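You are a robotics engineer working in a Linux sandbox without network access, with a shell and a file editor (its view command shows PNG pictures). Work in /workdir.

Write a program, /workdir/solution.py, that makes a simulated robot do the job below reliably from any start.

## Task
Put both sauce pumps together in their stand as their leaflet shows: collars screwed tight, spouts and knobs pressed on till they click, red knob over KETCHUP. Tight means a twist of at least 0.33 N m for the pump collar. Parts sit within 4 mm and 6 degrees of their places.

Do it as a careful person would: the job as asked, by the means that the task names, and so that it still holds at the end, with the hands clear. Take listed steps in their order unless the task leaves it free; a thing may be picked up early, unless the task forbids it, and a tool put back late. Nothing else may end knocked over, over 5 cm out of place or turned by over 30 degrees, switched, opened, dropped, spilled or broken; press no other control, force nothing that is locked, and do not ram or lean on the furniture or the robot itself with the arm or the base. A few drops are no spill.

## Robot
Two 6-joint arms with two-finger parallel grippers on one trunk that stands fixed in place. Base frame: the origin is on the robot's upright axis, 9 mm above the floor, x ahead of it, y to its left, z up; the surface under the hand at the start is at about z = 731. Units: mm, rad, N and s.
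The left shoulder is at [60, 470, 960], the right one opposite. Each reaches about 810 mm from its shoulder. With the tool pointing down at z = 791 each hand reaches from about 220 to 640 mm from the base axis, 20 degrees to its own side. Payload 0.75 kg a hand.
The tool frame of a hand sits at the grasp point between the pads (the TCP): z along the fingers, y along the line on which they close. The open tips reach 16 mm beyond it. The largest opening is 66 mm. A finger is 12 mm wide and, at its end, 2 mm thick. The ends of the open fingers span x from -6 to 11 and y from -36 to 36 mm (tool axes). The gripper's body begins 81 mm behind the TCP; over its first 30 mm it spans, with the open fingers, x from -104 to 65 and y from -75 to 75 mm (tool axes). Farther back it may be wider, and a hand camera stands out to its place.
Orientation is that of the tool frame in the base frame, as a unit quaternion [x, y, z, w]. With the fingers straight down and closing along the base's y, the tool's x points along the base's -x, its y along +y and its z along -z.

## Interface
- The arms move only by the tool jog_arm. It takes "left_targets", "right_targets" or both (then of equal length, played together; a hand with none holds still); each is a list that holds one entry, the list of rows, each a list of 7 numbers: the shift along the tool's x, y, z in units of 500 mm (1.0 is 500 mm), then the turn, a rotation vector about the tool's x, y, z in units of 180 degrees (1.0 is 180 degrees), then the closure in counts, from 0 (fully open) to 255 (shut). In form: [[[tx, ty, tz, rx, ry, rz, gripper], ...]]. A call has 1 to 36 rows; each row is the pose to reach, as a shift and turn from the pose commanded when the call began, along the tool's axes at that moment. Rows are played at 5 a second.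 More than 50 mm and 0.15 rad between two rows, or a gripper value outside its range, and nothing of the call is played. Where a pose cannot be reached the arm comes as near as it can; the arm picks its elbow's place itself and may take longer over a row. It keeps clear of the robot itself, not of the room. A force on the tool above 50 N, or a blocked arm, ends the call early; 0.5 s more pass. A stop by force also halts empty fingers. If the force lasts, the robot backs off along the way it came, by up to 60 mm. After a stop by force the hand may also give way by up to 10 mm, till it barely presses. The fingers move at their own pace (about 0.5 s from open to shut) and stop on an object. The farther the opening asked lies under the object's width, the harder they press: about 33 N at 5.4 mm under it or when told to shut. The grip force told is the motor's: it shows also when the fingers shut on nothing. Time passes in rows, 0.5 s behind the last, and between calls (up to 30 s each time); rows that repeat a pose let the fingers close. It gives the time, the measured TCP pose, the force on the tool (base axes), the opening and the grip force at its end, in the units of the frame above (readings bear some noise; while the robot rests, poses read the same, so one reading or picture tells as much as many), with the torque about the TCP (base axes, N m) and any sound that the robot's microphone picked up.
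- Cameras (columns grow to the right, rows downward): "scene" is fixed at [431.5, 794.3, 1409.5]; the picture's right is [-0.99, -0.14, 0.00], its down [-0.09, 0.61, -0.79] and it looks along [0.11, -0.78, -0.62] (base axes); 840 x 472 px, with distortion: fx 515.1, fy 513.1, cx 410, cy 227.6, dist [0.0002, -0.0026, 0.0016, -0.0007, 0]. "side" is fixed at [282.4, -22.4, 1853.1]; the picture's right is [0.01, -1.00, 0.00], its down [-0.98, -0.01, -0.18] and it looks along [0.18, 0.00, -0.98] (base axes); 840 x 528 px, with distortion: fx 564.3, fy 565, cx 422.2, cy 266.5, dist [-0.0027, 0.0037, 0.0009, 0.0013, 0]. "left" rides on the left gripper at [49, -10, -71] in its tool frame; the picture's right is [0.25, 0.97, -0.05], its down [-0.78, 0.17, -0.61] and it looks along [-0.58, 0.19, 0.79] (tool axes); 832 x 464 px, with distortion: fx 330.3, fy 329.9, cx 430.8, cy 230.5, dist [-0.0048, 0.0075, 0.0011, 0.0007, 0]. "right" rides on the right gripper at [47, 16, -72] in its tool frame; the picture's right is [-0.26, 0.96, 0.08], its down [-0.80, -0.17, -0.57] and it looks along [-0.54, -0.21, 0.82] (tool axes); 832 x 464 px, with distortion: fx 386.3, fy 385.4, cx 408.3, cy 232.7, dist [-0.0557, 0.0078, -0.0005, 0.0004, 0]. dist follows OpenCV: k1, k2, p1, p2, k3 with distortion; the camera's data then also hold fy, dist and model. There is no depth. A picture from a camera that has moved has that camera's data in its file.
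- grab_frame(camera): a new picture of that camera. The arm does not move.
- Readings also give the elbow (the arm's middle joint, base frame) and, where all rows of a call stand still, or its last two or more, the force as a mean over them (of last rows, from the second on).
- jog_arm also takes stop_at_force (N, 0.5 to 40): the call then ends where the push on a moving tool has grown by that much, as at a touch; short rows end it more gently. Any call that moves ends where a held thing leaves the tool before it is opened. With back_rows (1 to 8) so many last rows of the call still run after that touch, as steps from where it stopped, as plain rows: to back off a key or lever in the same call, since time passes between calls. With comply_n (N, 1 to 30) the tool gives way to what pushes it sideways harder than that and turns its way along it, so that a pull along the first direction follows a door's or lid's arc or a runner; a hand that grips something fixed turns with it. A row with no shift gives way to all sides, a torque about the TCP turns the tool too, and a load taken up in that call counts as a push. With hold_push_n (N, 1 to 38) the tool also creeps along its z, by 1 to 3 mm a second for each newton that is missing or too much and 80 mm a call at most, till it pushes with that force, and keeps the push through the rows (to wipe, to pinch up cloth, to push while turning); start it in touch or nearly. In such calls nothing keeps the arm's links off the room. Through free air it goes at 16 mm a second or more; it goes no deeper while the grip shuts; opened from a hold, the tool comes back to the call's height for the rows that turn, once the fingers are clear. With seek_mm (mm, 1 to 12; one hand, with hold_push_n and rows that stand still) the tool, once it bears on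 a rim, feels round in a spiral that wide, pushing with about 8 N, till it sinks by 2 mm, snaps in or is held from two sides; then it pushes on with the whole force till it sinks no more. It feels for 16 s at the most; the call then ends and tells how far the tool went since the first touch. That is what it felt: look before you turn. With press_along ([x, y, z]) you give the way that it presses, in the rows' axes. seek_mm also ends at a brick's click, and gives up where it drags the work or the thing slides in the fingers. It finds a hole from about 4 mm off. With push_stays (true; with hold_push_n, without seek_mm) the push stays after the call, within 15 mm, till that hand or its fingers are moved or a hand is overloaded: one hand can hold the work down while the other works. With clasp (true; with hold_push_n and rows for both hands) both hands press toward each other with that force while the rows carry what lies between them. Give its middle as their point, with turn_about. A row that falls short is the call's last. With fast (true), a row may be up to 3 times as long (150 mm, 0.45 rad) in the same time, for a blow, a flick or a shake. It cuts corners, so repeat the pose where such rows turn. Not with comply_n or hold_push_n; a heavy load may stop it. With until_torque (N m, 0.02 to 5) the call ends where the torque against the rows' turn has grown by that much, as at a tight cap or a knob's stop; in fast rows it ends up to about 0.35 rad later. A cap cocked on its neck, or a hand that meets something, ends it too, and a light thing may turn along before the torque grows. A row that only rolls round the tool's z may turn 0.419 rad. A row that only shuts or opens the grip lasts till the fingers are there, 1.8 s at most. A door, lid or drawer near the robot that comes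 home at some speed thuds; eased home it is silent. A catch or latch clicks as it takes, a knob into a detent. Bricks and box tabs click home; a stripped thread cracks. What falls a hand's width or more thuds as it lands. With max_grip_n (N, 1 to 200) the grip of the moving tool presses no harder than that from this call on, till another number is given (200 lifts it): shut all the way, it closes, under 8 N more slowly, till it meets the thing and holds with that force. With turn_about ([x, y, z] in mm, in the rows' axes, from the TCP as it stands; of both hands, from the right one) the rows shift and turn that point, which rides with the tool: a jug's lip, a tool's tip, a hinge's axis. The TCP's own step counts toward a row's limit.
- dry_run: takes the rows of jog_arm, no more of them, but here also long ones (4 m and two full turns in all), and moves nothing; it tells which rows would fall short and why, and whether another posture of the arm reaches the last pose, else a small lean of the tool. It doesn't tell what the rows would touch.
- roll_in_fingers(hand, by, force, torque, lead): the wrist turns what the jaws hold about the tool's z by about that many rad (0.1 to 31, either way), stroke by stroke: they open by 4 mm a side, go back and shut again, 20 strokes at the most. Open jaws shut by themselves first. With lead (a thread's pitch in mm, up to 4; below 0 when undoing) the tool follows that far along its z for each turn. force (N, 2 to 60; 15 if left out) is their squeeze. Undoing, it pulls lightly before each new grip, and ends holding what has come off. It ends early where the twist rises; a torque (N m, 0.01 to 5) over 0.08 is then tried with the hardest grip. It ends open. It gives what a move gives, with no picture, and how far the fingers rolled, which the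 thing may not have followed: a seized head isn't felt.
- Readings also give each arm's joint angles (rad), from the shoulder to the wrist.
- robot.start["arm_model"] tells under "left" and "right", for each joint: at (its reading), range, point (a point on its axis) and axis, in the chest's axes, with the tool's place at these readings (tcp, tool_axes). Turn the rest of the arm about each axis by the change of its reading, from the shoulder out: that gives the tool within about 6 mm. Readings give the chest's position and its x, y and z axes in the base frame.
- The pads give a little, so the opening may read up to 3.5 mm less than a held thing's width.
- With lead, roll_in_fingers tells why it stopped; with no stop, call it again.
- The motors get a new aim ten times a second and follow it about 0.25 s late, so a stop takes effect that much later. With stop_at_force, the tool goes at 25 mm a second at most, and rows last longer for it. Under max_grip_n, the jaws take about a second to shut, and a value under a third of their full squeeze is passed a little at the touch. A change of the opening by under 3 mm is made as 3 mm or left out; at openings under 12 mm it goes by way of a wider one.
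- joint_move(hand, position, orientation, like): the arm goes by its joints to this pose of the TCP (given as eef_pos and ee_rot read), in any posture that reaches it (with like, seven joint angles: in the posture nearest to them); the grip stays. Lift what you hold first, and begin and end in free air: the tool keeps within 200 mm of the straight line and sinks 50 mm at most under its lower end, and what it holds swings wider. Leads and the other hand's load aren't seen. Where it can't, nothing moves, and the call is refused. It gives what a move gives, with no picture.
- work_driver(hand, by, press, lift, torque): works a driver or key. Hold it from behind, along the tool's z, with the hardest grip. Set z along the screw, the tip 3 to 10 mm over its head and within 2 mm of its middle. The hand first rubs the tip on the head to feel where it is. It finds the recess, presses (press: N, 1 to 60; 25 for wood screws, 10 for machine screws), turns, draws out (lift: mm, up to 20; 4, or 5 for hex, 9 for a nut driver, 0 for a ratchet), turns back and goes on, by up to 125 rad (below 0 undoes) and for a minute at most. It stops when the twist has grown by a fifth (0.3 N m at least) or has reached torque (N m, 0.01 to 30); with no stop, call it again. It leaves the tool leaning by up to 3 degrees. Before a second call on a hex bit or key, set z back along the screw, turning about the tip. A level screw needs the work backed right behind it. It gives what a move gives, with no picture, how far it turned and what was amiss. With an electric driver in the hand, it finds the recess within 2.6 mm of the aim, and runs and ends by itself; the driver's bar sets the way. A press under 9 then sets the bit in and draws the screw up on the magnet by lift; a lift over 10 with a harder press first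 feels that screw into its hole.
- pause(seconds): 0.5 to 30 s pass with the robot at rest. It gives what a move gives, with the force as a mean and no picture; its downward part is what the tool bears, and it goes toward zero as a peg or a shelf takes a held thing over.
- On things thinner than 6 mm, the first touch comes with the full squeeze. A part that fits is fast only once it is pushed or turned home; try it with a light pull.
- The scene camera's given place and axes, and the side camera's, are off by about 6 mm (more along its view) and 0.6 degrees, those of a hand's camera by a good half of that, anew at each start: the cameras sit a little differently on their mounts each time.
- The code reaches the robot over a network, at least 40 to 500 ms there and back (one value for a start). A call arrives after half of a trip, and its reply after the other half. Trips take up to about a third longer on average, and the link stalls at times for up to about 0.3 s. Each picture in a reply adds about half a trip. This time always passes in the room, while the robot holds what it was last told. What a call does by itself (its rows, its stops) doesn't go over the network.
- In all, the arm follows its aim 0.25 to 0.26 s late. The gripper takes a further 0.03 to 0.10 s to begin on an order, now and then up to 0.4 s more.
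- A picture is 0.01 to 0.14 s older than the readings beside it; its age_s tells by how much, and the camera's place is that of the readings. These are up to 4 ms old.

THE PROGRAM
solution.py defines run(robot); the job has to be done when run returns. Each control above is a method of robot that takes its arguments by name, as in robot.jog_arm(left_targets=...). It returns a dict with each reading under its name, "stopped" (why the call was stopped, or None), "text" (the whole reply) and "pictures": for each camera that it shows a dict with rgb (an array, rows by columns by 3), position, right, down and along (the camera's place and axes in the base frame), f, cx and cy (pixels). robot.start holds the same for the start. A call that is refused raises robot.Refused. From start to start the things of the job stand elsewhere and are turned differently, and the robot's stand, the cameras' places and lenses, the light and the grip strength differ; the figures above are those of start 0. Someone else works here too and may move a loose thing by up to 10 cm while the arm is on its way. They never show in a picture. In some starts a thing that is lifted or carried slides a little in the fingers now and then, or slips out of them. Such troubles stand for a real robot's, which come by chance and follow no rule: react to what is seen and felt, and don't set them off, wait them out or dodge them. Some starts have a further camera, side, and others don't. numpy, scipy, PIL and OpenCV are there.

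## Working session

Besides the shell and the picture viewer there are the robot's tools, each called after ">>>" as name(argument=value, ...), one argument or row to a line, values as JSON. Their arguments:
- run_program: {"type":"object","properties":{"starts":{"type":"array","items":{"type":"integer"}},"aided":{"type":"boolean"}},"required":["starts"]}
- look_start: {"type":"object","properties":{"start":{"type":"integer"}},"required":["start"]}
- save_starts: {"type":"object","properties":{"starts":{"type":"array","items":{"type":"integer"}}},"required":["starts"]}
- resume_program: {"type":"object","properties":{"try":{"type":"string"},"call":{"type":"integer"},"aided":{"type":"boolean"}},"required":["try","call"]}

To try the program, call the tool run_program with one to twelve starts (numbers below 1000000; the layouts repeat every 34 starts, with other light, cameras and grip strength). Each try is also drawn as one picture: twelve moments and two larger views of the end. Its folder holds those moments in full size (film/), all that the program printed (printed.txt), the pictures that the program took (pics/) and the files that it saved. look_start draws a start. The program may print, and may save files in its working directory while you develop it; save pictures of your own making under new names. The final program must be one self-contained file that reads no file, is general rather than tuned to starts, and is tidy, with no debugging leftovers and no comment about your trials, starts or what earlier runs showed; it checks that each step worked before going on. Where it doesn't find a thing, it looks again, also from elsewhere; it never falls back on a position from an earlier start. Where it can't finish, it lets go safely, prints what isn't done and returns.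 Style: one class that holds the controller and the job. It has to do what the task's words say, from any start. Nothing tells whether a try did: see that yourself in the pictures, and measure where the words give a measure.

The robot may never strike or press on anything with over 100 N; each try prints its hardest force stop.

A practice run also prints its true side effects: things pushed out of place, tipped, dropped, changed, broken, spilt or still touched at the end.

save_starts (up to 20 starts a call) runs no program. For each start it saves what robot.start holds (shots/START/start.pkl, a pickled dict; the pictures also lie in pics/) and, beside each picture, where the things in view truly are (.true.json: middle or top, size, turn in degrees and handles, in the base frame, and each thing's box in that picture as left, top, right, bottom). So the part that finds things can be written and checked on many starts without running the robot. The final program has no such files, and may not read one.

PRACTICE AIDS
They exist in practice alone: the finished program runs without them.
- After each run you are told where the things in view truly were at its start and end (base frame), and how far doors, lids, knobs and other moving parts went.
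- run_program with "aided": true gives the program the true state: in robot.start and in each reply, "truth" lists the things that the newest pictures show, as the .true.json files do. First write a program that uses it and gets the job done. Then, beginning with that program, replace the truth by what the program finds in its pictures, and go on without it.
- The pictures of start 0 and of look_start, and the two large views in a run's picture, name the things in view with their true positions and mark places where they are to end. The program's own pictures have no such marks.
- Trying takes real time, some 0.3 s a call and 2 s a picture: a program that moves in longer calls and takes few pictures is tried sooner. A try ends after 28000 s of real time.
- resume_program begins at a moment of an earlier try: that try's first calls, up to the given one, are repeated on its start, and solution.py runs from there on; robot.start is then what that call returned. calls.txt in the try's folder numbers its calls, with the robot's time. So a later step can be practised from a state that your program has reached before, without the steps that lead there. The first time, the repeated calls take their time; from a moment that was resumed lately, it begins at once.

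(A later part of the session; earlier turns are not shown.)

```bash
cd /workdir && cat code/h_job.py
```

```text
    # ---------------------------------------------------------------------------------------------- finding

    def find_stand(self, pictures):
        """Places the stand by the pictures, then each camera by the stand."""
        tops = []
        for picture in pictures.values():
            view, C = develop(self.net, picture), camera_pose(picture)
            rays = rays_through(view, *np.nonzero((view.labels == L.rim) | (view.labels == L.well))) @ C[:3, :3].T
            points = C[:3, 3] + rays * (830 - C[2, 3]) / rays[:, 2:]
            tops.append(points[self.random.random(len(rays)) < (norm(points - C[:3, 3]) / view.focal / 2) ** 2])
        tops = np.concatenate(tops)
        tops = tops[norm(tops[:, :2]) < 900]
        if len(tops) < 50:
            return False
        self.mat.T = pose(at=np.median(tops, 0) - 80 * Z)
        self.loosen(self.mat, (.03, .03, 5, 20, 20, 10))
        return any([self.take_in({name: pictures[name]}) for name in sorted(pictures, reverse=True)])

    def look_from(self, arms, point, rise, nearest):
        """Takes a view of a point with the first of some hands that can get one."""
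        for arm in arms:
            if self.watch(arm, point, rise=rise, nearest=nearest):
                return self.look(arm.hand)

    def look_round(self, arm):
        """Takes views of a hand's side of the table, and behind the stand once it is known what stands in the way."""
        for x, y, z in ((-170, 70, 30), (10, 190, 30), (-160, 300, 30), (-20, 380, 30), (85, 50, 8))[:4 + self.surveyed]:
            self.look_from([arm], apply(self.mat.T, (x, y * SIDE[arm.hand], z)), 35 + z, 160 + 4 * z)

    def survey(self):
        """Finds the stand and all the parts."""
        if not self.find_stand(self.pictures(*self.cameras)):
            for arm in self.arms:
                self.drive(arm, joint_line([self.angles(arm), self.angles(arm) - [0, .1, 0, 0, .1, 0]]))
            raise RuntimeError("the stand is not to be seen")
        for arm in self.arms:
            self.look_round(arm)
        for kind in sorted(KINDS.values(), key=lambda kind: -kind.shape.radius):
            for _ in kind.bays:
                self.find(self.add_part(kind, np.zeros(6)), self.views)
        self.ketchup = max((1, -1), key=lambda side: self.redness(self.stand, L.ketchup, side))
        self.surveyed = True
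        return True

    def seek(self, part):
        """Looks for a part round its last place, all over the table and closely at each hint; tells whether it plainly shows."""
        def by_distance(T):
            return sorted(self.arms, key=lambda arm: norm(self.in_world(self.mat, T)[:3, 3] - arm.shoulder))

        def fit_near(T, distance):
            (near, far), point = by_distance(T), apply(self.in_world(self.mat, T), part.kind.shape.middle)
            self.look_from([near, far], point, 65, distance)
            if self.find(part, self.views[-1:]):
                point = apply(self.pose_of(part), part.kind.shape.middle)
                self.look_from([far, near], point, 40, 160 + part.kind.shape.radius)
                self.find(part, self.views[-2:])
            return part.fit

        was, part.known, part.doubted, self.views = part.T, False, False, []
        self.look(*(name for name in self.cameras if name not in HANDS))
        if fit_near(was, 300) > PLAIN:
            return True
        for arm in [None] + by_distance(was):
            if arm:
                self.look_round(arm)
            if self.find(part, self.views) > PLAIN:
                return True
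            part.known = False
            hints = [poses[0] for poses in self.guesses(part.kind, self.views) if len(poses)]
            if any(fit_near(T, 160 + 1.3 * part.kind.shape.radius) for T in hints[:2]):
                return part.fit > PLAIN
        return self.find(part, self.views) > PLAIN

    # --------------------------------------------------------------------------------------------- handling

    def approach(self, arm, part, holds, number):
        """Brings the fingers round a part for one of its grips, by what the hand's camera sees; gives the tool's pose."""
        kind, grip, opening = part.kind, self.grips_of(holds)[number], holds.openings[[number]]
        planned = self.holds(arm, part, self.pose_of(part)[None], grip[None], opening, 35)[1][0, 0]
        arm.opening, arm.release, arm.grasp = opening[0] * self.scale, opening, holds.widths[number] * self.scale
        self.make_room(arm, self.reach(arm, planned[None], np.zeros(6))[0])
        self.travel(arm, self.reach(arm, backed(planned, 45), np.zeros(6))[0])
        for back in (16, 0):
            if part.bay is None:
                self.lay(part, 1 + back / 8)
            else:
                self.stir(part)
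            part.known = self.inspect(part, arm.hand) or part.bay is not None
            tool = nearest_like(kind, self.pose_of(part), planned @ inverse(grip), self.scale) @ grip
            if not part.known or span(tool, planned, 50) > 9:
                raise RuntimeError(f"the {kind.name} has moved")
            free = np.isfinite(self.crowding(tool[None], opening, self.obstacles(part), lenient=True)[0])
            if not (free and self.close_in(arm, backed(tool, back), 1.3 + back / 12)):
                raise RuntimeError(f"the way to the {kind.name} is blocked")
        return tool

    def pick(self, arm, part, number):
        """Takes a part with one of its grips and lifts it."""
        tool = self.approach(arm, part, part.kind.holds, number)
        slip = gap(np.eye(4), inverse(self.pose_of(arm.tool)) @ tool) * [0, 1, 0, 1, 0, 1]
        self.open_to(arm, 0)
        arm.held, arm.tries, part.parent = part, 0, arm.tool
        part.T = nudged(np.eye(4), slip) @ inverse(self.grips_of(part.kind.holds)[number])
        self.loosen(part, (1.3, 4, 1.3, 1.3, .6, 1.3))
        self.check_grip(arm)
        self.glide(arm, shifted(tool, 35 * Z))
        self.get_clear(arm, -3)
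        self.check_held(arm, arm.hand)

    def grips_well(self, arm):
        return max(arm.grasp - 5, .6) < arm.width < arm.grasp + 3

    def check_grip(self, arm):
        if not self.grips_well(arm):
            raise RuntimeError(f"the {arm.held.kind.name} is not in the grip")

    def check_held(self, arm, *cameras):
        self.check_grip(arm)
        if not self.inspect(arm.held, *cameras):
            raise RuntimeError(f"the {arm.held.kind.name} has slid in the grip")

    def withdraw(self, arm):
        """Opens the hand and draws it back."""
        arm.held, arm.squeeze = None, FULL_SQUEEZE
        self.open_to(arm, max(arm.release[0] * self.scale, arm.width + 4))
        self.glide(arm, backed(self.pose_of(arm.tool), 42))

    def get_clear(self, arm, wanted):
        """Draws a hand back, or straight up if it holds a part, until it has the room that is wanted."""
        here = self.pose_of(arm.tool)
        ways = np.array([shifted(here, by * Z) if arm.held else backed(here, by / 2) for by in range(0, 101, 20)])
        room = self.room(ways, self.load(arm), self.obstacles(), 8).min(0).clip(None, wanted)
        best = (room - 99 * (self.reach(arm, ways)[1] < -.05)).argmax()
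        if best:
            self.glide(arm, ways[best])

    def carry(self, arm, places, height):
        """Takes the held part to so many mm over the best of some places; gives its pose there and the arm's postures."""
        part = arm.held
        costs, tools = self.holds(arm, part, places, inverse(part.T)[None], arm.release, height, lenient=True)
        if not np.isfinite(costs.min()):
            raise RuntimeError(f"the {part.kind.name} sits badly in the hand")
        tool = tools[costs.argmin(), 0]
        postures = self.reach(arm, shifted(tool, np.outer([height, height / 2, 0], Z)), np.zeros(6))[0]
        self.make_room(arm, postures)
        self.travel(arm, postures[0])
        self.blur(part, SLIDING)
        self.check_grip(arm)
        return tool @ part.T, postures

    def set_down(self, arm, spots):
        """Lays the held part down on the best of some spots."""
        part, kind = arm.held, arm.held.kind
        spot = self.carry(arm, spots, 26)[0]
        if kind.name == "spout" and spot[2, 2] > .9:
            holder = self.landmarks[4 if self.in_frame(self.mat, spot)[1, 3] > 0 else 9]
            self.lower_in(arm, Record(kind=kind, bay=0, host=holder, T=self.in_frame(self.mat, spot)))
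        else:
            self.inspect(part, arm.hand)
            self.close_in(arm, nearest_like(kind, spot, self.pose_of(part), self.scale) @ inverse(part.T), 2, 6)
        self.hang(part, self.mat, (3, 3, 3, 2, 2, 2))
        self.withdraw(arm)
        part.known = self.inspect(part, arm.hand)
        self.lay(part, 1)

    def recover(self):
        """After trouble, lets go of what the hands do not hold well and draws them out of tight places."""
        self.troubled = True
        for arm in self.arms:
            part, here = arm.held, self.pose_of(arm.tool)
            if part and not self.grips_well(arm):
                if arm.width > 1.2 and here[2, 3] > self.mat.T[2, 3] + 25 and self.inspect(part, arm.hand):
                    arm.grasp = arm.width
                else:
                    self.hang(part, self.mat, np.zeros(6))
                    part.T, part.known, arm.held = shifted(part.T, -part.T[2, 3] * Z), False, None
            if arm.opening == 0 and not arm.held:
                self.withdraw(arm)
            else:
                self.get_clear(arm, 8)

    # ------------------------------------------------------------------------------------------- assembling

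    def berth(self, kind, bay):
        """Where a kind of part belongs in a bay: the part that takes it, and its pose there."""
        return Record(kind=kind, bay=bay, host=self.seated.get((kind.host, bay), self.stand), T=pose(at=kind.seat * [1, bay, 1]))

    def over(self, berth, height=0):
        """The pose of a part on its way in, so many mm over its berth.

        High up, a collar goes by the top of the plunger. The grate leans, to leave room for a finger at the stand's wall.
        """
        kind, aside = berth.kind, np.zeros(3)
        T = self.in_world(berth.host, shifted(berth.T, kind.mouth * Z))
        T = pose(aligning(T[:3, 2], self.mat.T[:3, 2]) @ T[:3, :3], T[:3, 3])
        if kind.name == "collar":
            top = self.in_world(self.seated["plunger", berth.bay], pose(at=73 * Z))
            aside = (inverse(T) @ top)[:3, 3] * [1, 1, 0] * np.interp(height, [24, 34], [0, 1])
        T = T @ pose(at=aside + (height - kind.mouth) * self.scale * Z)
        return T @ swung(np.eye(4), about(Y, -20 * DEG), -21.5 * self.scale * X) if kind.name == "grate" else T

    def stir(self, frame):
        """Allows for the play of a seated part and of those that it sits in."""
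        while frame is not self.mat:
            rocking = .1 * (frame.parent is not self.mat)
            self.blur(frame, (rocking, rocking, .5, .5, .5, rocking))
            frame = frame.parent

    def onlookers(self, arm, point, postures, rise=30):
        """The cameras for an arm's work at a point: its own, and the other hand's if that can be brought to bear."""
        watched = norm(point - arm.other.shoulder) < 900 and self.watch(arm.other, point, postures, rise)
        return [arm.hand, arm.other.hand] if watched else [arm.hand]

    def lower_in(self, arm, berth):
        """Lines the held part up over a berth and lowers it in, a push fit only into the mouth; gives the cameras used.

        A single camera judges distance poorly, so further attempts then aim nearer to it and farther from it.
        """
        part, kind, tight = arm.held, berth.kind, berth.bay and berth.kind.force

        def goal(height):
            return nearest_like(kind, shifted(self.over(berth, height), aside), planned @ part.T, self.scale)

        def tool_at(height):
            return goal(height) @ inverse(part.T)

        def miss(height):
            return gap(self.pose_of(part), goal(height))[3:]

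        def has_entered(height):
            self.blur(part, SLIDING)
            self.check_held(arm, *cameras)
            return apply(self.pose_of(part) - goal(height), kind.shape.V[kind.shape.V[:, 2] < 2])[:, 2].max() < 3.3

        def coax(height):
            self.wiggle(arm, shifted(self.pose_of(arm.tool), miss(height).clip(-5, 5)))
            if tight and miss(height)[2] < -1.5:
                self.press(arm, shifted(self.pose_of(arm.tool), miss(height)), kind.force)

        def enter(mouth, attempt):
            sight = unit((self.pose_of(part) - self.pose_of(self.cameras[arm.hand]))[:3, 3] * [1, 1, 0])
            aside[:] = sight * (0, -4, 4)[attempt] * (len(cameras) == 1)
            for _ in range(3):
                self.close_in(arm, tool_at(mouth + 4), 1)
                held_up = miss(mouth + 4)[2] < -8
                self.check_held(arm, *cameras)
                if held_up and miss(mouth + 4)[2] < -8:
                    raise RuntimeError(f"something lies in the way of the {kind.name}")
                if norm(miss(mouth + 4)[:2]) < 1.2:
                    break
            height = max(mouth - 7, kind.drop)
            self.glide(arm, tool_at(height), 3)
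            if miss(height)[2] > -3.5 and (kind.name == "ball" or mouth < 11 and attempt or has_entered(height)):
                return True
            coax(height)
            return has_entered(height)

        place, postures = self.carry(arm, self.over(berth, kind.drop)[None], kind.mouth - kind.drop + 14)
        planned, aside = place @ inverse(part.T), np.zeros(3)
        cameras = self.onlookers(arm, self.over(berth, kind.mouth)[:3, 3], postures, 30 if berth.bay else 55)
        self.stir(berth.host)
        self.check_held(arm, *cameras)
        for mouth in (kind.mouth - 23, 22.3) if kind.name == "collar" else (kind.mouth,):
            if not any(enter(mouth, attempt) for attempt in range(3)):
                raise RuntimeError(f"the {kind.name} does not go in")
        if not (tight or self.close_in(arm, tool_at(kind.drop), 2, 7)):
            coax(kind.drop)
            self.close_in(arm, tool_at(kind.drop), 2, 7)
            if norm(miss(kind.drop)[:2]) > 5:
                raise RuntimeError(f"the {kind.name} is pushed aside")
        return cameras

    def insert(self, arm, berth):
        """Puts the held part in; a push fit is pressed at least hard enough to stay."""
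        part, kind = arm.held, berth.kind
        part.clicks = self.clicks
        cameras = self.lower_in(arm, berth)
        way, arm.held = gap(self.pose_of(part), self.over(berth, kind.drop))[3:], None
        self.seat(part, berth, self.in_frame(berth.host, self.pose_of(part)))
        self.loosen(part, (1.5, 1.5, 2, 1, 1, 3))
        self.point_ahead(arm, part, cameras)
        part.T = shifted(berth.T, kind.drop * Z * (kind.proud > 3))
        self.loosen(part, (2, 2, 3, 1, 1, 3))
        if kind.force:
            self.press(arm, shifted(self.pose_of(arm.tool), way), kind.force)
< truncated lines 286-321 >
...)[:3, 3]) < 150)
            T = self.pose_in(berth, part) if astray else berth.T
        else:
            T = self.pose_in(berth, part) if shows or self.find(part, self.views[-len(cameras):]) else None
        if T is None:
            self.hang(part, self.mat, (2, 2, 2, 1, 1, 1))
            self.seated.pop((kind.name, part.bay)).bay = None
            raise RuntimeError(f"the {kind.name} is not in its place")
        part.T, part.parent, part.known = T, berth.host, True
        part.home = {"plunger": T[2, 3] - kind.seat[2] < 2, "collar": False}.get(kind.name, not kind.pushes or self.clicks > part.clicks)

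    def press(self, arm, home, most):
        """Pushes the tool down to a pose, harder whenever it is held up, until a click is heard or the push is at its most."""
        def height():
            return (self.pose_of(arm.tool) - home)[2, 3]

        clicks, force, lead = self.clicks, 4, 0
        while self.clicks == clicks and height() > 0 and force <= most:
            was = height()
            self.glide(arm, shifted(home, max(was - lead, 0) * Z), 3, -force * Z)
            force, lead = (force, 5) if was - height() > 1.5 else (force + 6, 0)
        self.glide(arm, shifted(home, height() * Z), push=0 * Z)

    def push_home(self, part):
        """Presses a push fit that has been put in: a plunger down on its spring, the others until they click."""
        kind, pushes = part.kind, part.kind.pushes
        costs = [self.holds(arm, part, self.pose_of(part)[None], self.grips_of(pushes), pushes.openings, 35)[0][0]
                 + pushes.costs for arm in self.arms]
        if not np.isfinite(np.min(costs)):
            raise RuntimeError(f"the {kind.name} cannot be reached")
        hand, number = np.unravel_index(np.argmin(costs), np.shape(costs))
        arm = self.arms[hand]
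        tool, cameras = self.approach(arm, part, pushes, number), [arm.hand]
        if kind.name == "spout":
            cameras = self.onlookers(arm, self.pose_of(part)[:3, 3] + 30 * Z, self.reach(arm, np.array([tool, backed(tool, 42)]))[0])
        self.open_to(arm, 0)
        self.point_ahead(arm, part, cameras)
        self.press(arm, shifted(self.pose_of(arm.tool), (kind.seat[2] - part.T[2, 3] - 8) * Z), 46)
        self.withdraw(arm)
        self.loosen(part, (2, 2, 2, .7, .7, 3))
        self.check_seat(part, *cameras)

    def widest_swing(self, collar):
        """The arm, the grip and the first and last azimuth of the widest swing round a collar's axis."""
        axis, found = pose(at=self.over(self.berth(collar.kind, collar.bay), 4)[:3, 3]), []
        for arm, (tips, *_) in itertools.product(self.arms, grips((0, 0, 15), 0, tilts=range(20, 91, 5), beyond=10, play=0)):
            grip = stretched(tips, self.scale) @ pose(at=-TIPS)
            azimuths = np.arctan2(*(axis[:3, 3] - arm.shoulder)[1::-1]) + np.arange(70, -71, -4) * DEG
            tools = axis @ pose(about(Z, azimuths)) @ grip
            q, margin = self.reach(arm, tools, BENT)
            room = self.room(shifted(tools, -4 * Z), hand_balls(58 * self.scale), self.obstacles(collar), 9).min(0)
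            ends = np.flatnonzero(np.diff(np.r_[False, (margin > .02) & (q[:, 4] > .27) & (room > 2), False]))
            found += [(b - a + q[a:b, 4].min(), Record(arm=arm, grip=grip, first=azimuths[a], last=azimuths[b - 1]))
                      for a, b in ends.reshape(-1, 2) if b - a > 4]
        if not found:
            raise RuntimeError("the collar cannot be reached")
        return max(found, key=lambda swing: swing[0])[1]

    def screw(self, collar):
        """Turns a collar down, stroke by stroke, until it is tight.

        It is run down with so light a grip that the fingers slide at the thread's end, before the stand would turn along.
        When it resists or sinks no more, the full grip turns it by small steps and the twist is read after each.
        """
        swing, pivot = self.widest_swing(collar), self.pose_of(collar)[:3, 3]
        arm, first, last = swing.arm, swing.first, swing.last

        def tool_at(azimuth):
            return pose(about(Z, azimuth), pivot) @ swing.grip

        def height():
            return collar.T[2, 3] - collar.kind.seat[2]

        def sweep(start, end, squeeze=0):
            arm.opening, arm.squeeze = 0 if squeeze else 58 * self.scale, squeeze or FULL_SQUEEZE
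            self.drive(arm, self.trace(arm, tool_at(start + (end - start) * eased(abs(end - start) / .115))),
                       -2 * Z if squeeze else None)
            self.robot.say("sweep", round((end - start) / DEG), squeeze, arm.moment[2], arm.force, arm.width, gap(tool_at(end), self.pose_of(arm.tool))[2:] / ([DEG] + [1] * 3))
            return arm.moment[2]

        def wrench(start):
            twists = []
            while len(twists) < (8 if max(twists, default=0) > .22 else 3) and max(twists, default=0) < VERY_TIGHT:
                twists.append(sweep(start, start - 2.5 * DEG, FULL_SQUEEZE))
                start -= 2.5 * DEG
            return start, max(twists) > TIGHT

        arm.opening, arm.release = 58 * self.scale, np.array([58])
        middle = np.clip(np.arctan2(*(pivot - arm.shoulder)[1::-1]), last + 15 * DEG, first - 10 * DEG)
        self.make_room(arm, self.reach(arm, tool_at(np.linspace(first, last, 5)), BENT)[0])
        self.travel(arm, self.reach(arm, backed(tool_at(middle), 30), BENT)[0])
        self.look(arm.hand)
        pivot, azimuth, turned, heights, stalled, tight = self.pose_of(collar)[:3, 3], middle, 0, {}, False, False
        self.close_in(arm, tool_at(middle), 1.3)
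        while turned < 10 * np.pi and not tight:
            heights[turned] = height()
            if height() < 2.2:
                first, last = min(first, middle + 36 * DEG), max(last, middle - 30 * DEG)
            sweep(azimuth, first)
            twist, azimuth, turned = sweep(first, last, 24 if stalled else 12), last, turned + first - last
            strain = twist + norm(gap(tool_at(last), self.pose_of(arm.tool))[3:5]) / 30
            self.stir(collar.parent)
            self.loosen(collar, (1, 1, 0, .5, .5, 1.2))
            self.look(arm.hand)
            pivot[2] = self.pose_of(collar)[2, 3]
            stalled = any(turned - then > 2.5 and was - height() < .45 for then, was in heights.items())
            self.robot.say("collar", round(turned / 2 / np.pi, 2), collar.T[:3, 3] - collar.kind.seat, self.pose_of(collar)[:3, 3] - pivot, collar.fit, "stand", self.stand.T[:2, 3], round(heading(self.stand.T) / DEG, 1))
            if height() < 3 and (stalled or strain > .17 + .06 * height()):
                sweep(last, middle + 10 * DEG)
                azimuth, tight = wrench(middle + 10 * DEG)
        self.withdraw(arm)
        self.loosen(self.stand, (0, 0, 2, 3, 3, 0), .5)
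        self.loosen(collar, (1.5, 1.5, 0, .7, .7, 2))
        self.check_seat(collar, arm.hand)
        collar.home = tight and height() < 3

    def choose(self, berth):
        """The loose part for a berth: one that already lies on it, else the one on its side, or the knob in its colour.

        A ball or spring that was lost right over the barrel and shows nowhere has fallen in.
        """
        def distance(part):
            return norm((self.pose_of(part) - self.over(berth))[:2, 3])

        def merit(part):
            if berth.kind.name == "knob":
                return (part.red if part.known else .3) * berth.bay * self.ketchup
            return part.known, distance(part) < 50, part.T[1, 3] * berth.bay

        parts = self.loose(berth.kind.name)
        for part in parts:
            if not part.known:
                may_be_in = berth.kind.name in HIDDEN and distance(part) < 12
                if not self.seek(part) and may_be_in:
                    part.T, part.known = self.in_frame(self.mat, self.over(berth)), True
        part = max(parts, key=merit)
        if not part.known or any(other.picks and not other.known for other in parts):
            raise RuntimeError(f"the {berth.kind.name} is not to be seen")
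        return part

    def neighbour(self, part, poses, within):
        """The other loose part that comes nearest to a part at some poses, if within so many mm."""
        balls = np.insert(part.kind.cloud * self.scale, 3, 0, axis=1)
        others = [other for other in self.parts[1:] if other.parent is self.mat and other.known and other is not part
                  and other.misses < 2]
        gaps = [self.room(poses, balls, [(other.shape, self.pose_of(other), self.scale)], within).min() for other in others]
        return others[np.argmin(gaps)] if min(gaps, default=within) < within else None

    def in_the_way(self, part, berth):
        return self.neighbour(part, np.array([self.over(berth, height) for height in (0, berth.kind.mouth)]), 8)

    def take(self, part, goals):
        """Picks a part up with the grip that suits its way to one of some poses."""
        part.picks, part.misses = part.picks + 1, part.misses + 1
        plan, tipped = self.plan(part, goals, 2 + 2 * part.picks), None
        if not np.isfinite(plan.cost) and part.T[2, 2] < .6:
            tipped = self.spots(part, tipped=True)
            plan = self.plan(part, tipped, 99)
        if not np.isfinite(plan.cost):
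            part.known = False
            raise RuntimeError(f"the {part.kind.name} cannot be reached")
        plan.arm.spots = tipped if plan.spot is None else plan.spot[None]
        self.pick(plan.arm, part, plan.grip)
        part.misses = 0

    def fetch(self, berth):
        """Picks up the part for a berth, unless it turns out to lie there; first, what lies in the way."""
        part, kind = self.choose(berth), berth.kind
        T, part.clicks, self.wanted = self.pose_in(berth, part), self.clicks, part
        if T is not None:
            part.home = kind.proud < 3
            return self.seat(part, berth, T)
        for other in self.parts[1:]:
            if self.troubled and other.doubted and other.bay is None and other is not part:
                self.seek(other)
        self.troubled = False
        other = self.in_the_way(part, berth) or part.misses > 2 and self.neighbour(part, self.pose_of(part)[None], 35)
        return self.take(other, self.spots(other)) if other else self.take(part, self.over(berth, kind.drop)[None])

    def loose(self, name):
        return [part for part in self.parts if part.shape == name and part.bay is None]

    def free_ball(self):
        """One step toward getting a ball out from behind the stand, where no hand reaches; tells whether none is there.

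        It is nudged along with the foot of a barrel, which can be done only until the lids are on.
        """
        arm = max(self.arms, key=lambda arm: bool(arm.held))
        for part in self.loose("ball") + self.loose("barrel"):
            if not (part.known or arm.held):
                self.seek(part)
        ball = next((ball for ball in self.loose("ball") if ball.known and ball.T[0, 3] > 55 and abs(ball.T[1, 3]) < 128), None)
        if arm.held and (not ball or arm.spots is not None or arm.tries > 2):
            arm.tries += 1
            return self.set_down(arm, self.spots(arm.held) if arm.spots is None or arm.tries > 2 else arm.spots)
        if not ball:
            return True
        way = unit((np.array([85, np.copysign(170, ball.T[1, 3]), 0]) - ball.T[:3, 3]) * [1, 1, 0])
        start, end = (self.in_world(self.mat, pose(at=np.maximum(ball.T[:3, 3] + by * way, (78, -999, 5.5)))) for by in (-32, 5))
        if not arm.held:
            return self.take(min(self.loose("barrel"), key=lambda part: (part.misses, norm(part.T[:3, 3] - ball.T[:3, 3]))), start[None])
        arm.tries += 1
        place, postures = self.carry(arm, start[None], 45)
        cameras = self.onlookers(arm, self.pose_of(ball)[:3, 3] + 8 * Z, postures, 40)
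        self.check_held(arm, *cameras)
        tool = nearest_like(arm.held.kind, place, self.pose_of(arm.held)) @ inverse(arm.held.T)
        self.close_in(arm, tool, 1.5, 7)
        self.glide(arm, shifted(tool, (end - start)[:3, 3]), 2.5)
        self.glide(arm, shifted(tool, 45 * Z))
        arm.tries = 0
        self.look(*self.cameras)
        self.find(ball, self.views[-len(self.cameras):])
        return False

    def advance(self, berth):
        """One step toward having a part home in a berth, from the state that things are in; tells whether it is home."""
        kind, key = berth.kind, (berth.kind.name, berth.bay)
        part, place = self.seated.get(key), self.over(berth, kind.mouth)[:3, 3]
        arm = min(self.arms, key=lambda arm: (not arm.held, norm(place - arm.shoulder)))
        if arm.held:
            arm.tries += 1
            if arm.tries > 2 or arm.held is not self.wanted or self.in_the_way(arm.held, berth):
                self.set_down(arm, self.spots(arm.held))
            elif arm.spots is None:
                self.insert(arm, berth)
            else:
                self.set_down(arm, arm.spots)
        elif not part:
            self.fetch(berth)
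        elif kind.name == "collar":
            self.screw(part)
        elif kind.pushes and self.clicks == part.clicks:
            self.push_home(part)
        elif self.watch(arm, place, rise=50):
            self.check_seat(part, arm.hand)
        return key in self.seated and self.seated[key].home

    def leave(self):
        """Lays down what the hands still hold and takes them clear."""
        for arm in self.arms:
            if arm.held:
                self.set_down(arm, self.spots(arm.held))
            self.park(arm)
        return True

    def persist(self, times, step, *arguments):
        """Repeats a step until it tells that it is done, clearing up after each trouble."""
        troubles = RuntimeError, ValueError, self.robot.Refused
        for _ in range(times):
            try:
                if step(*arguments):
                    return True
            except troubles as trouble:
                print("Trouble:", str(trouble)[:80])
                with contextlib.suppress(*troubles):
                    self.recover()
        return False

    def steps(self):
        """The kinds of part and their bays, in the leaflet's order."""
        return [(kind, bay) for kind in KINDS.values() for bay in sorted(kind.bays, key=lambda bay: bay * self.mat.T[1, 3])]

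    def put_in(self, kind, bay):
        if kind.name == "lid" and len(self.loose("lid")) == 2:
            self.persist(24, self.free_ball)
        return self.persist(30, self.advance, self.berth(kind, bay))

    def run(self):
        ready = self.persist(4, self.survey)
        left = list(itertools.dropwhile(lambda step: ready and self.put_in(*step), self.steps()))
        if ready and not self.persist(4, self.leave):
            print("The hands could not be taken clear.")
        print("Not done: " + ", ".join(kind.name for kind, _ in left) if left else "Both pumps are put together.")
```

```bash
cd /workdir && sed -n 283,324p code/h_job.py; cat code/d_parts.py
```

```text
        self.loosen(part, (2, 2, 3, 1, 1, 3))
        if kind.force:
            self.press(arm, shifted(self.pose_of(arm.tool), way), kind.force)
        self.withdraw(arm)
        self.check_seat(part, *cameras)

    def point_ahead(self, arm, part, cameras):
        """Turns a spout that the hand holds in its socket until it points to the front of its lid and of the stand."""
        for _ in range(3 * (part.kind.name == "spout")):
            self.blur(part, (1.5, 1.5, 4, .3, .3, .5))
            self.inspect(part, *cameras)
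            off = np.mean([heading(self.in_frame(frame, self.pose_of(part))) for frame in (part.parent, self.stand)])
            self.robot.say("point_ahead", round(off / DEG, 1), part.fit)
            if abs(off) < 1.5 * DEG:
                break
            self.glide(arm, swung(self.pose_of(arm.tool), about(Z, -off), self.pose_of(part)[:3, 3]), 2)
            part.T = part.T @ pose(about(Z, -off))

    def seat(self, part, berth, T):
        part.T, part.parent, part.bay, part.known = T, berth.host, berth.bay, True
        self.seated[berth.kind.name, berth.bay] = part

    def pose_in(self, berth, part):
        """The pose of a part in the host of a berth, if it lies there; else None."""
        kind = berth.kind
        T, level = nearest_like(kind, self.in_frame(berth.host, self.pose_of(part)), berth.T), pose(at=min(kind.mouth, 2 * kind.shape.middle[2]) * Z * (not kind.pushes))
        miss = gap(berth.T @ level, T @ level)
        self.robot.say("pose_in", kind.name, miss / ([DEG] * 3 + [1] * 3), part.fit)
        straight = norm(miss[:2]) < (16 if kind.proud > 3 else 4) * DEG and abs(miss[2]) < (20 if kind.proud > 3 else 6) * DEG
        return T if straight and norm(miss[3:5]) < 4.5 and -6 < miss[5] < kind.proud else None

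    def check_seat(self, part, *cameras):
        """Makes sure that a part lies in its berth; what is hidden in the barrel must not show anywhere near."""
        kind, berth = part.kind, self.berth(part.kind, part.bay)
        self.stir(berth.host)
        shows = self.inspect(part, *cameras)
        if kind.name in HIDDEN:
            astray = (self.find(part, self.views[-len(cameras):]) > PLAIN
                      and norm((self.pose_of(part) - self.over(berth, kind.mouth))[:3, 3]) < 150)
            T = self.pose_in(berth, part) if astray else berth.T
        else:
            T = self.pose_in(berth, part) if shows or self.find(part, self.views[-len(cameras):]) else None
# ------------------------------------------------------------------------------------------------ the parts

TABLE_Z, ROUND = -10, 24
COMPASS = about(Z, 2.4 * np.arange(96)) @ about(Y, np.arccos(np.linspace(-.99, .99, 96))) @ Z


def solid(z0, z1, outer=0, inner=-9999, at=(0, 0), half=(0, 0)):
    """What lies between two heights and between two distances from a rectangle."""
    return Record(at=np.array([*at, (z0 + z1) / 2], "f"), half=np.array([*half, (z1 - z0) / 2], "f"),
                  inner=inner, outer=outer)


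def distance_to(body, points):
    def corner(a, b):
        return np.hypot(np.maximum(a, 0), np.maximum(b, 0)) + np.minimum(np.maximum(a, b), 0)

    x, y, z = (np.abs(points[..., k] - body.at[k]) - body.half[k] for k in range(3))
    radius = corner(x, y)
    return corner(np.maximum(radius - body.outer, body.inner - radius), z)


SOLIDS = {
    "stand": [solid(0, 84.2, half=(59.4, 111.8)), solid(0, 11.5, 0, -2.9, (TRAY_X, 0), (31.6, 107)),
              solid(0, 8.1, at=(-32.6, 0), half=(92, 111.8))],
    "mat": [solid(0, height, outer, at=(x, y)) for x, y, outer, _, height in HOLDERS],
    "ground": [solid(-99, -1.5, at=(-19.9, 0), half=(159.9, 410.2)), solid(-999, TABLE_Z - 1.5, half=(999, 999))],
    "leaflets": [solid(0, 315, at=(95, 0), half=(105, 480))],
    "platform": [solid(0, 838, half=(205, 720))],
    "pan": [solid(0, 14, 5, 2.1, half=(21.5, 95)), solid(0, 3, 4, half=(21.5, 95))],
    "grate": [solid(0, 16, 0, -2.5, half=(21.5, 94.5)), solid(7.7, 8.3, half=(21.5, 94.5))],
    "jar": [solid(0, 92, 7, 4.4, half=(43, 38)), solid(0, 3, 6, half=(43, 38))],
    "lid": [solid(6, 8.1, half=(52, 47)), solid(0, 6, 0, -2, half=(45.5, 40.5)),
            solid(8, 24.6, 18.9, at=(NECK_X, 0)), solid(8, 22.5, 10.4, at=(SOCKET_X, 0))],
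    "barrel": [solid(0, 85, 13.7), solid(85, 95, 17.5, 12)],
    "ball": [solid(0, 16, 7.5)],
    "spring": [solid(0, 50, 10)],
    "plunger": [solid(0, 13, 10.3), solid(13, 73, 5.9)],
    "collar": [solid(0, 26.5, 24.4)],
    "knob": [solid(0, 15, 13.9), solid(15, 30, 21)],
    "spout": [solid(14.3, 33, 8.5), solid(0, 52, 4.65), solid(47.6, 57, 4.65, at=(-30, 0), half=(26, 0)),
              solid(33.7, 50, 4.65, at=(-62, 0))],
}


def grips(point, width, azimuths=(0,), tilts=range(-170, 181, 10), banks=(0,), beyond=8, lowest=-99, cost=0, play=9):
    """Grips that pinch a part at a point, with the tips so far beyond it but not under a lowest height.

    Each is (pose of the tips in the part, width, opening on the way there, cost); the angles are in degrees.
    """
    found = []
    for azimuth, tilt, bank in itertools.product(azimuths, tilts, banks):
        T = pose(tool_axes(azimuth * DEG, tilt * DEG, bank * DEG), point) @ pose(at=beyond * Z)
        rise = max(lowest - T[2, 3] + 5 * abs(T[2, 0]), 0)
        for extra, more in ((play, 0), (.6 * play, .8))[:1 + (play > 6)]:
            found.append((shifted(T, rise * Z), width, min(width + 2 * extra, WIDE_OPEN), cost + more))
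    return found


def edge_grips(x, y, thickness):
    """Grips on both faces of a flat part at a point of its edge."""
    found = grips((np.hypot(x, y), 0, thickness / 2), thickness, (90,), range(-60, 61, 15), (90,), beyond=3, cost=4, play=6)
    return [(pose(about(Z, np.arctan2(y, x))) @ tips, *rest) for tips, *rest in found]


def resting(shape, ups):
    """Poses in which a mesh touches the ground over the origin, each with one of some directions pointing up."""
    return np.array([pose(R, -(R @ shape.middle) * [1, 1, 0] - (shape.V @ R[2]).min() * Z)
                     for R in (aligning(np.array(up, float), Z) for up in ups)])


def visibility(shape, dots):
    """For each direction of the compass, which of some dots on a mesh can be seen from there."""
    found = []
    for way in COMPASS:
        M = pose(aligning(way, -Z), 250 * Z) @ pose(at=-shape.middle)
        points = apply(M, dots)
        found.append(cast([(shape, M)], points / points[:, 2:])[0] > points[:, 2] - .5)
    return np.array(found)


def part_kind(name, host, seat, mouth, drop, turns, ups, holds, pushes=()):
    """What is known of a kind of part.

    It belongs at a seat in its host. On the way down it first meets the assembly at the height of its mouth
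    above that seat, and it is let go at the height of its drop. It looks the same so many times in a turn about
    z, and it can rest with any of the ups pointing up. It is carried with one of the holds and put in with up to its
    force, after which it may stand proud by some mm; a push fit is then pressed home with one of the pushes.
    """
    shape, random = MESHES[name], np.random.default_rng(0)
    likes = pose(about(Z, np.arange(turns) * 2 * np.pi / turns))
    flips = {"ball": np.arange(0, 71, 10), "spring": np.array([0, 180])}.get(name, np.zeros(1))
    likes = (likes[:, None] @ swung(np.eye(4), about(Y, -flips * DEG), shape.middle)).reshape(-1, 4, 4)
    corners = shape.V[shape.F]
    area = norm(np.cross(corners[:, 1] - corners[:, 0], corners[:, 2] - corners[:, 0]))
    share = area / np.bincount(shape.labels, area)[shape.labels] ** .7
    face = np.searchsorted(np.cumsum(share), (np.arange(96) + .5) / 96 * share.sum())
    dots = (corners[face] * random.dirichlet([1, 1, 1], 96)[..., None]).sum(1)
    cloud = (corners[:, None] * random.dirichlet([.4] * 3, (len(corners), 24))[..., None]).sum(2).reshape(-1, 3)
    cloud = cloud[np.unique((cloud / (3 + shape.radius / 6)).round(), True, axis=0)[1]]
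    pieces = np.unique(ALIKE[shape.labels])
    extremes = [V[(V @ COMPASS[::3].T).argmax(0)] for V in (corners[ALIKE[shape.labels] == piece].reshape(-1, 3) for piece in pieces)]
    worth = np.full(256, .3 if name == "stand" else -.15)
    worth[[L.room, L.mat]], worth[[L.robot, BEYOND]], worth[np.isin(ALIKE, ALIKE[shape.labels])] = -1, 0, .6
    holds, pushes = (Record(**dict(zip(("tips", "widths", "openings", "costs"), map(np.array, zip(*rows))))) if rows else None
                     for rows in (holds, pushes))
    return Record(name=name, host=host, seat=np.array(seat, float), mouth=mouth, drop=drop, turns=turns, likes=likes,
                  proud={"plunger": 36, "collar": 15, "knob": 9, "spout": 10}.get(name, 2.6),
                  force={"plunger": 34, "knob": 10, "spout": 10}.get(name, 0),
                  bays=(0,) if name in ("pan", "grate") else (1, -1), rests=resting(shape, ups), shape=shape,
                  worth=worth, pieces=pieces, corners=np.array(extremes), dots=dots, names=shape.labels[face], visible=visibility(shape, dots), cloud=cloud, holds=holds, pushes=pushes)


LEANS, BELOW, AROUND = range(-70, 71, 5), range(115, 246, 5), range(0, 360, 15)
TIPPED = [(*side, rise) for side in ((1, 0), (-1, 0), (0, 1), (0, -1)) for rise in (.85, .5)]
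KINDS = {kind.name: kind for kind in (
    part_kind("pan", "stand", (TRAY_X, 0, 8.2), 3.3, 0, 2, [Z, -Z, X],
              sum((grips((-25.1, y, 10), 2.8, (90, 270), LEANS, lowest=5.5, cost=abs(y) / 15, play=5)
                   for y in (-40, -20, 0, 20, 40)), grips((0, 98.6, 10), 2.8, (0, 180), LEANS, lowest=5.5, cost=6, play=5))
              + sum((grips((0, y, 6), 53, (90, 270), beyond=3, cost=3, play=6) for y in (-30, 0, 30)), [])
              + edge_grips(21, 0, 14)),
    part_kind("grate", "pan", (0, 0, 3.3), 10.7, 5, 2, [Z, -Z, X],
              sum((grips((0, y, 13), 43, (90, 270), LEANS, lowest=8, cost=abs(y) / 10, play=5)
                   + grips((0, y, 6), 43, (90, 270), BELOW, beyond=4, play=5) for y in (-40, -20, 0, 20, 40)), [])
              + grips((0, 5.7, 12.8), 17.6, (0, 180), range(-40, 41, 10), (-10, 0, 10), beyond=0, cost=8, play=2)
              + grips((20.2, 0, 2), 2.5, (90, 270), BELOW, beyond=2, cost=4, play=5)
              + edge_grips(18, 0, 16)),
    part_kind("jar", "stand", (0, BAY_Y, 8.2), 76, 0, 2, [Z, X, Y],
              grips((48.8, 0, 87), 2.4, (90, 270), LEANS, lowest=80.5, play=6)
              + grips((0, 43.8, 87), 2.4, (0, 180), LEANS, lowest=80.5, play=6)),
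    part_kind("lid", "jar", (0, 0, 86.3), 6, 0, 1, [Z],
              grips((NECK_X, 0, 19), 37.4, AROUND, range(-40, 61, 10), beyond=7, lowest=10.5)
              + sum((grips((x, y, -1.3), 2, (0, 180), BELOW, beyond=3, play=6) for x in (-20, 0, 20) for y in (39.5, -39.5)), [])
              + edge_grips(0, 39, 8) + edge_grips(0, -39, 8) + edge_grips(45, 0, 8) + edge_grips(-46, 0, 8)),
    part_kind("barrel", "lid", (NECK_X, 0, -60.4), 85, 7, ROUND, [Z, (1, 0, .046), -Z],
              grips((0, 0, 90), 35, beyond=9, lowest=81) + grips((0, 0, 90), 35, beyond=2, cost=4)),
    part_kind("ball", "barrel", (0, 0, 6.7), 91, 91, ROUND, [Z],
              grips((0, 0, 8), 16, tilts=(0,), beyond=5.5)),
    part_kind("spring", "barrel", (0, 0, 8.3), 86.7, 60, ROUND, [Z, X],
              grips((0, 0, 41), 20, beyond=7.5)),
    part_kind("plunger", "barrel", (0, 0, 58.4), 36.6, 0, ROUND, [Z, (1, 0, -.075)],
              grips((0, 0, 58), 11.8, beyond=9) + grips((0, 0, 50), 11.8, beyond=5.5, cost=1),
              grips((0, 0, 63), 11.8, beyond=9)),
    part_kind("collar", "lid", (NECK_X, 0, 12.3), 59, 8, ROUND, [Z, X, -Z],
              grips((0, 0, 15), 48.6, beyond=8)),
    part_kind("knob", "plunger", (0, 0, 60), 13, 2, ROUND, [Z, X, -Z, (.9, 0, .43)],
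              grips((0, 0, 21), 42, beyond=8),
              grips((3, 0, 0), 0, tilts=range(10, 61, 10), beyond=0, lowest=31, play=0)),
    part_kind("spout", "lid", (SOCKET_X, 0, 8.2), 14.3, 2, 1, [(.08, 1, -.035), (.08, -1, -.035), Z],
              sum((grips((x, 0, 52.3), 9.3, banks=(90, -90), beyond=3.8, cost=5, play=7) for x in (-20, -40)),
                  grips((0, 0, 26), 17, AROUND, range(-90, 91, 10), beyond=6.5)),
              sum((grips((4, 0, 0), 9.3, (azimuth,), range(10, 81, 10), beyond=0, lowest=34.5, cost=abs(azimuth) / 3, play=6)
                   for azimuth in range(-20, 21, 5)), [])),
)}
HIDDEN = ("ball", "spring")
STAND = part_kind("stand", "mat", (0, 0, 0), 0, 0, 1, [Z], ())


def nearest_like(kind, W, like, scale=1):
    """Of the poses in which a part looks as at W, the one that is turned most like another."""
    if kind.name == "ball":
        return shifted(like, apply(W - like, kind.shape.middle * scale))
    poses = W @ stretched(kind.likes, scale)
    W = poses[(poses[:, :3, :3] * like[:3, :3]).sum((1, 2)).argmax()]
    return W @ pose(about(Z, heading(inverse(W) @ like))) if kind.turns == ROUND else W


def turned_round(kind, rests):
    """Some poses of a part, each turned about z by steps until it looks the same again."""
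    return np.array([pose(about(Z, azimuth * DEG)) @ rest for rest in rests
                     for azimuth in range(0, 360 // kind.turns if abs(rest[2, 2]) > .99 else 360, 30)])


def distinct(kind, poses, apart, most):
    """The first few of some poses of a part that differ by more than an angle, or by a like shift."""
    found, middle, ball = [], pose(at=kind.dots.mean(0)), kind.name == "ball"
    while len(poses) and len(found) < most:
        found.append(poses[0])
        twins = poses[0] @ kind.likes[:1 if ball else None] @ middle
        turned = np.einsum("aij,bij->ab", poses[:, :3, :3], twins[:, :3, :3]).max(1) < 1 + 2 * np.cos(apart)
        poses = poses[turned & (not ball) | (norm((poses @ middle - twins[0])[:, :3, 3]) > 30 * apart)]
    return np.array(found)


def likeness(kind, poses, views):
    """How well the labels in some views agree with a part at each of some poses in the mat's frame."""
    total = 0
    for view in views:
        M = inverse(view.camera.T) @ poses
        points = apply(M, kind.dots)
        rows, columns = pixels_at(view, flattened(points))
        found, clear = view.labels[rows, columns], points[..., 2] < view.depth[rows, columns] + 4
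        front = clear & kind.visible[((inverse(M)[..., :3, 3] - kind.shape.middle) @ COMPASS.T).argmax(-1)]
        total = (total + (kind.worth[found] * clear).sum(-1) / (clear.sum(-1) + 2)
                 + .6 * (front & (found == kind.names)).sum(-1) / (front.sum(-1) + 1))
    return total


def coverage(kind, poses, views):
    """How well a part at each of some poses covers the hints in some views: pixels on the borders of its labels."""
    total, ways = 0, about(Z, np.arange(12) * np.pi / 6)[:, :2, 0].T.astype("f")
    for view in views:
        points = apply(inverse(view.camera.T) @ poses[:, None], kind.corners).astype("f")
        nearest = points[..., 2].min(2)[:, view.pieces]
        outside = (view.hints @ ways - (flattened(points) @ ways).max(2)[:, view.pieces]).max(2) * nearest
        shows = (nearest > 15) & (nearest < view.depth[pixels_at(view, view.hints)] + 4)
        total = total + (shows / (1 + outside.clip(0) / (1 + kind.shape.radius / 25))).sum(1) / 40
    return total


def backed(T, by):
    """A tool pose drawn back, half along the fingers and half along z."""
    return shifted(T, unit(Z * np.sign(.3 - T[..., 2, 2:3]) - T[..., :3, 2]) * by)
```

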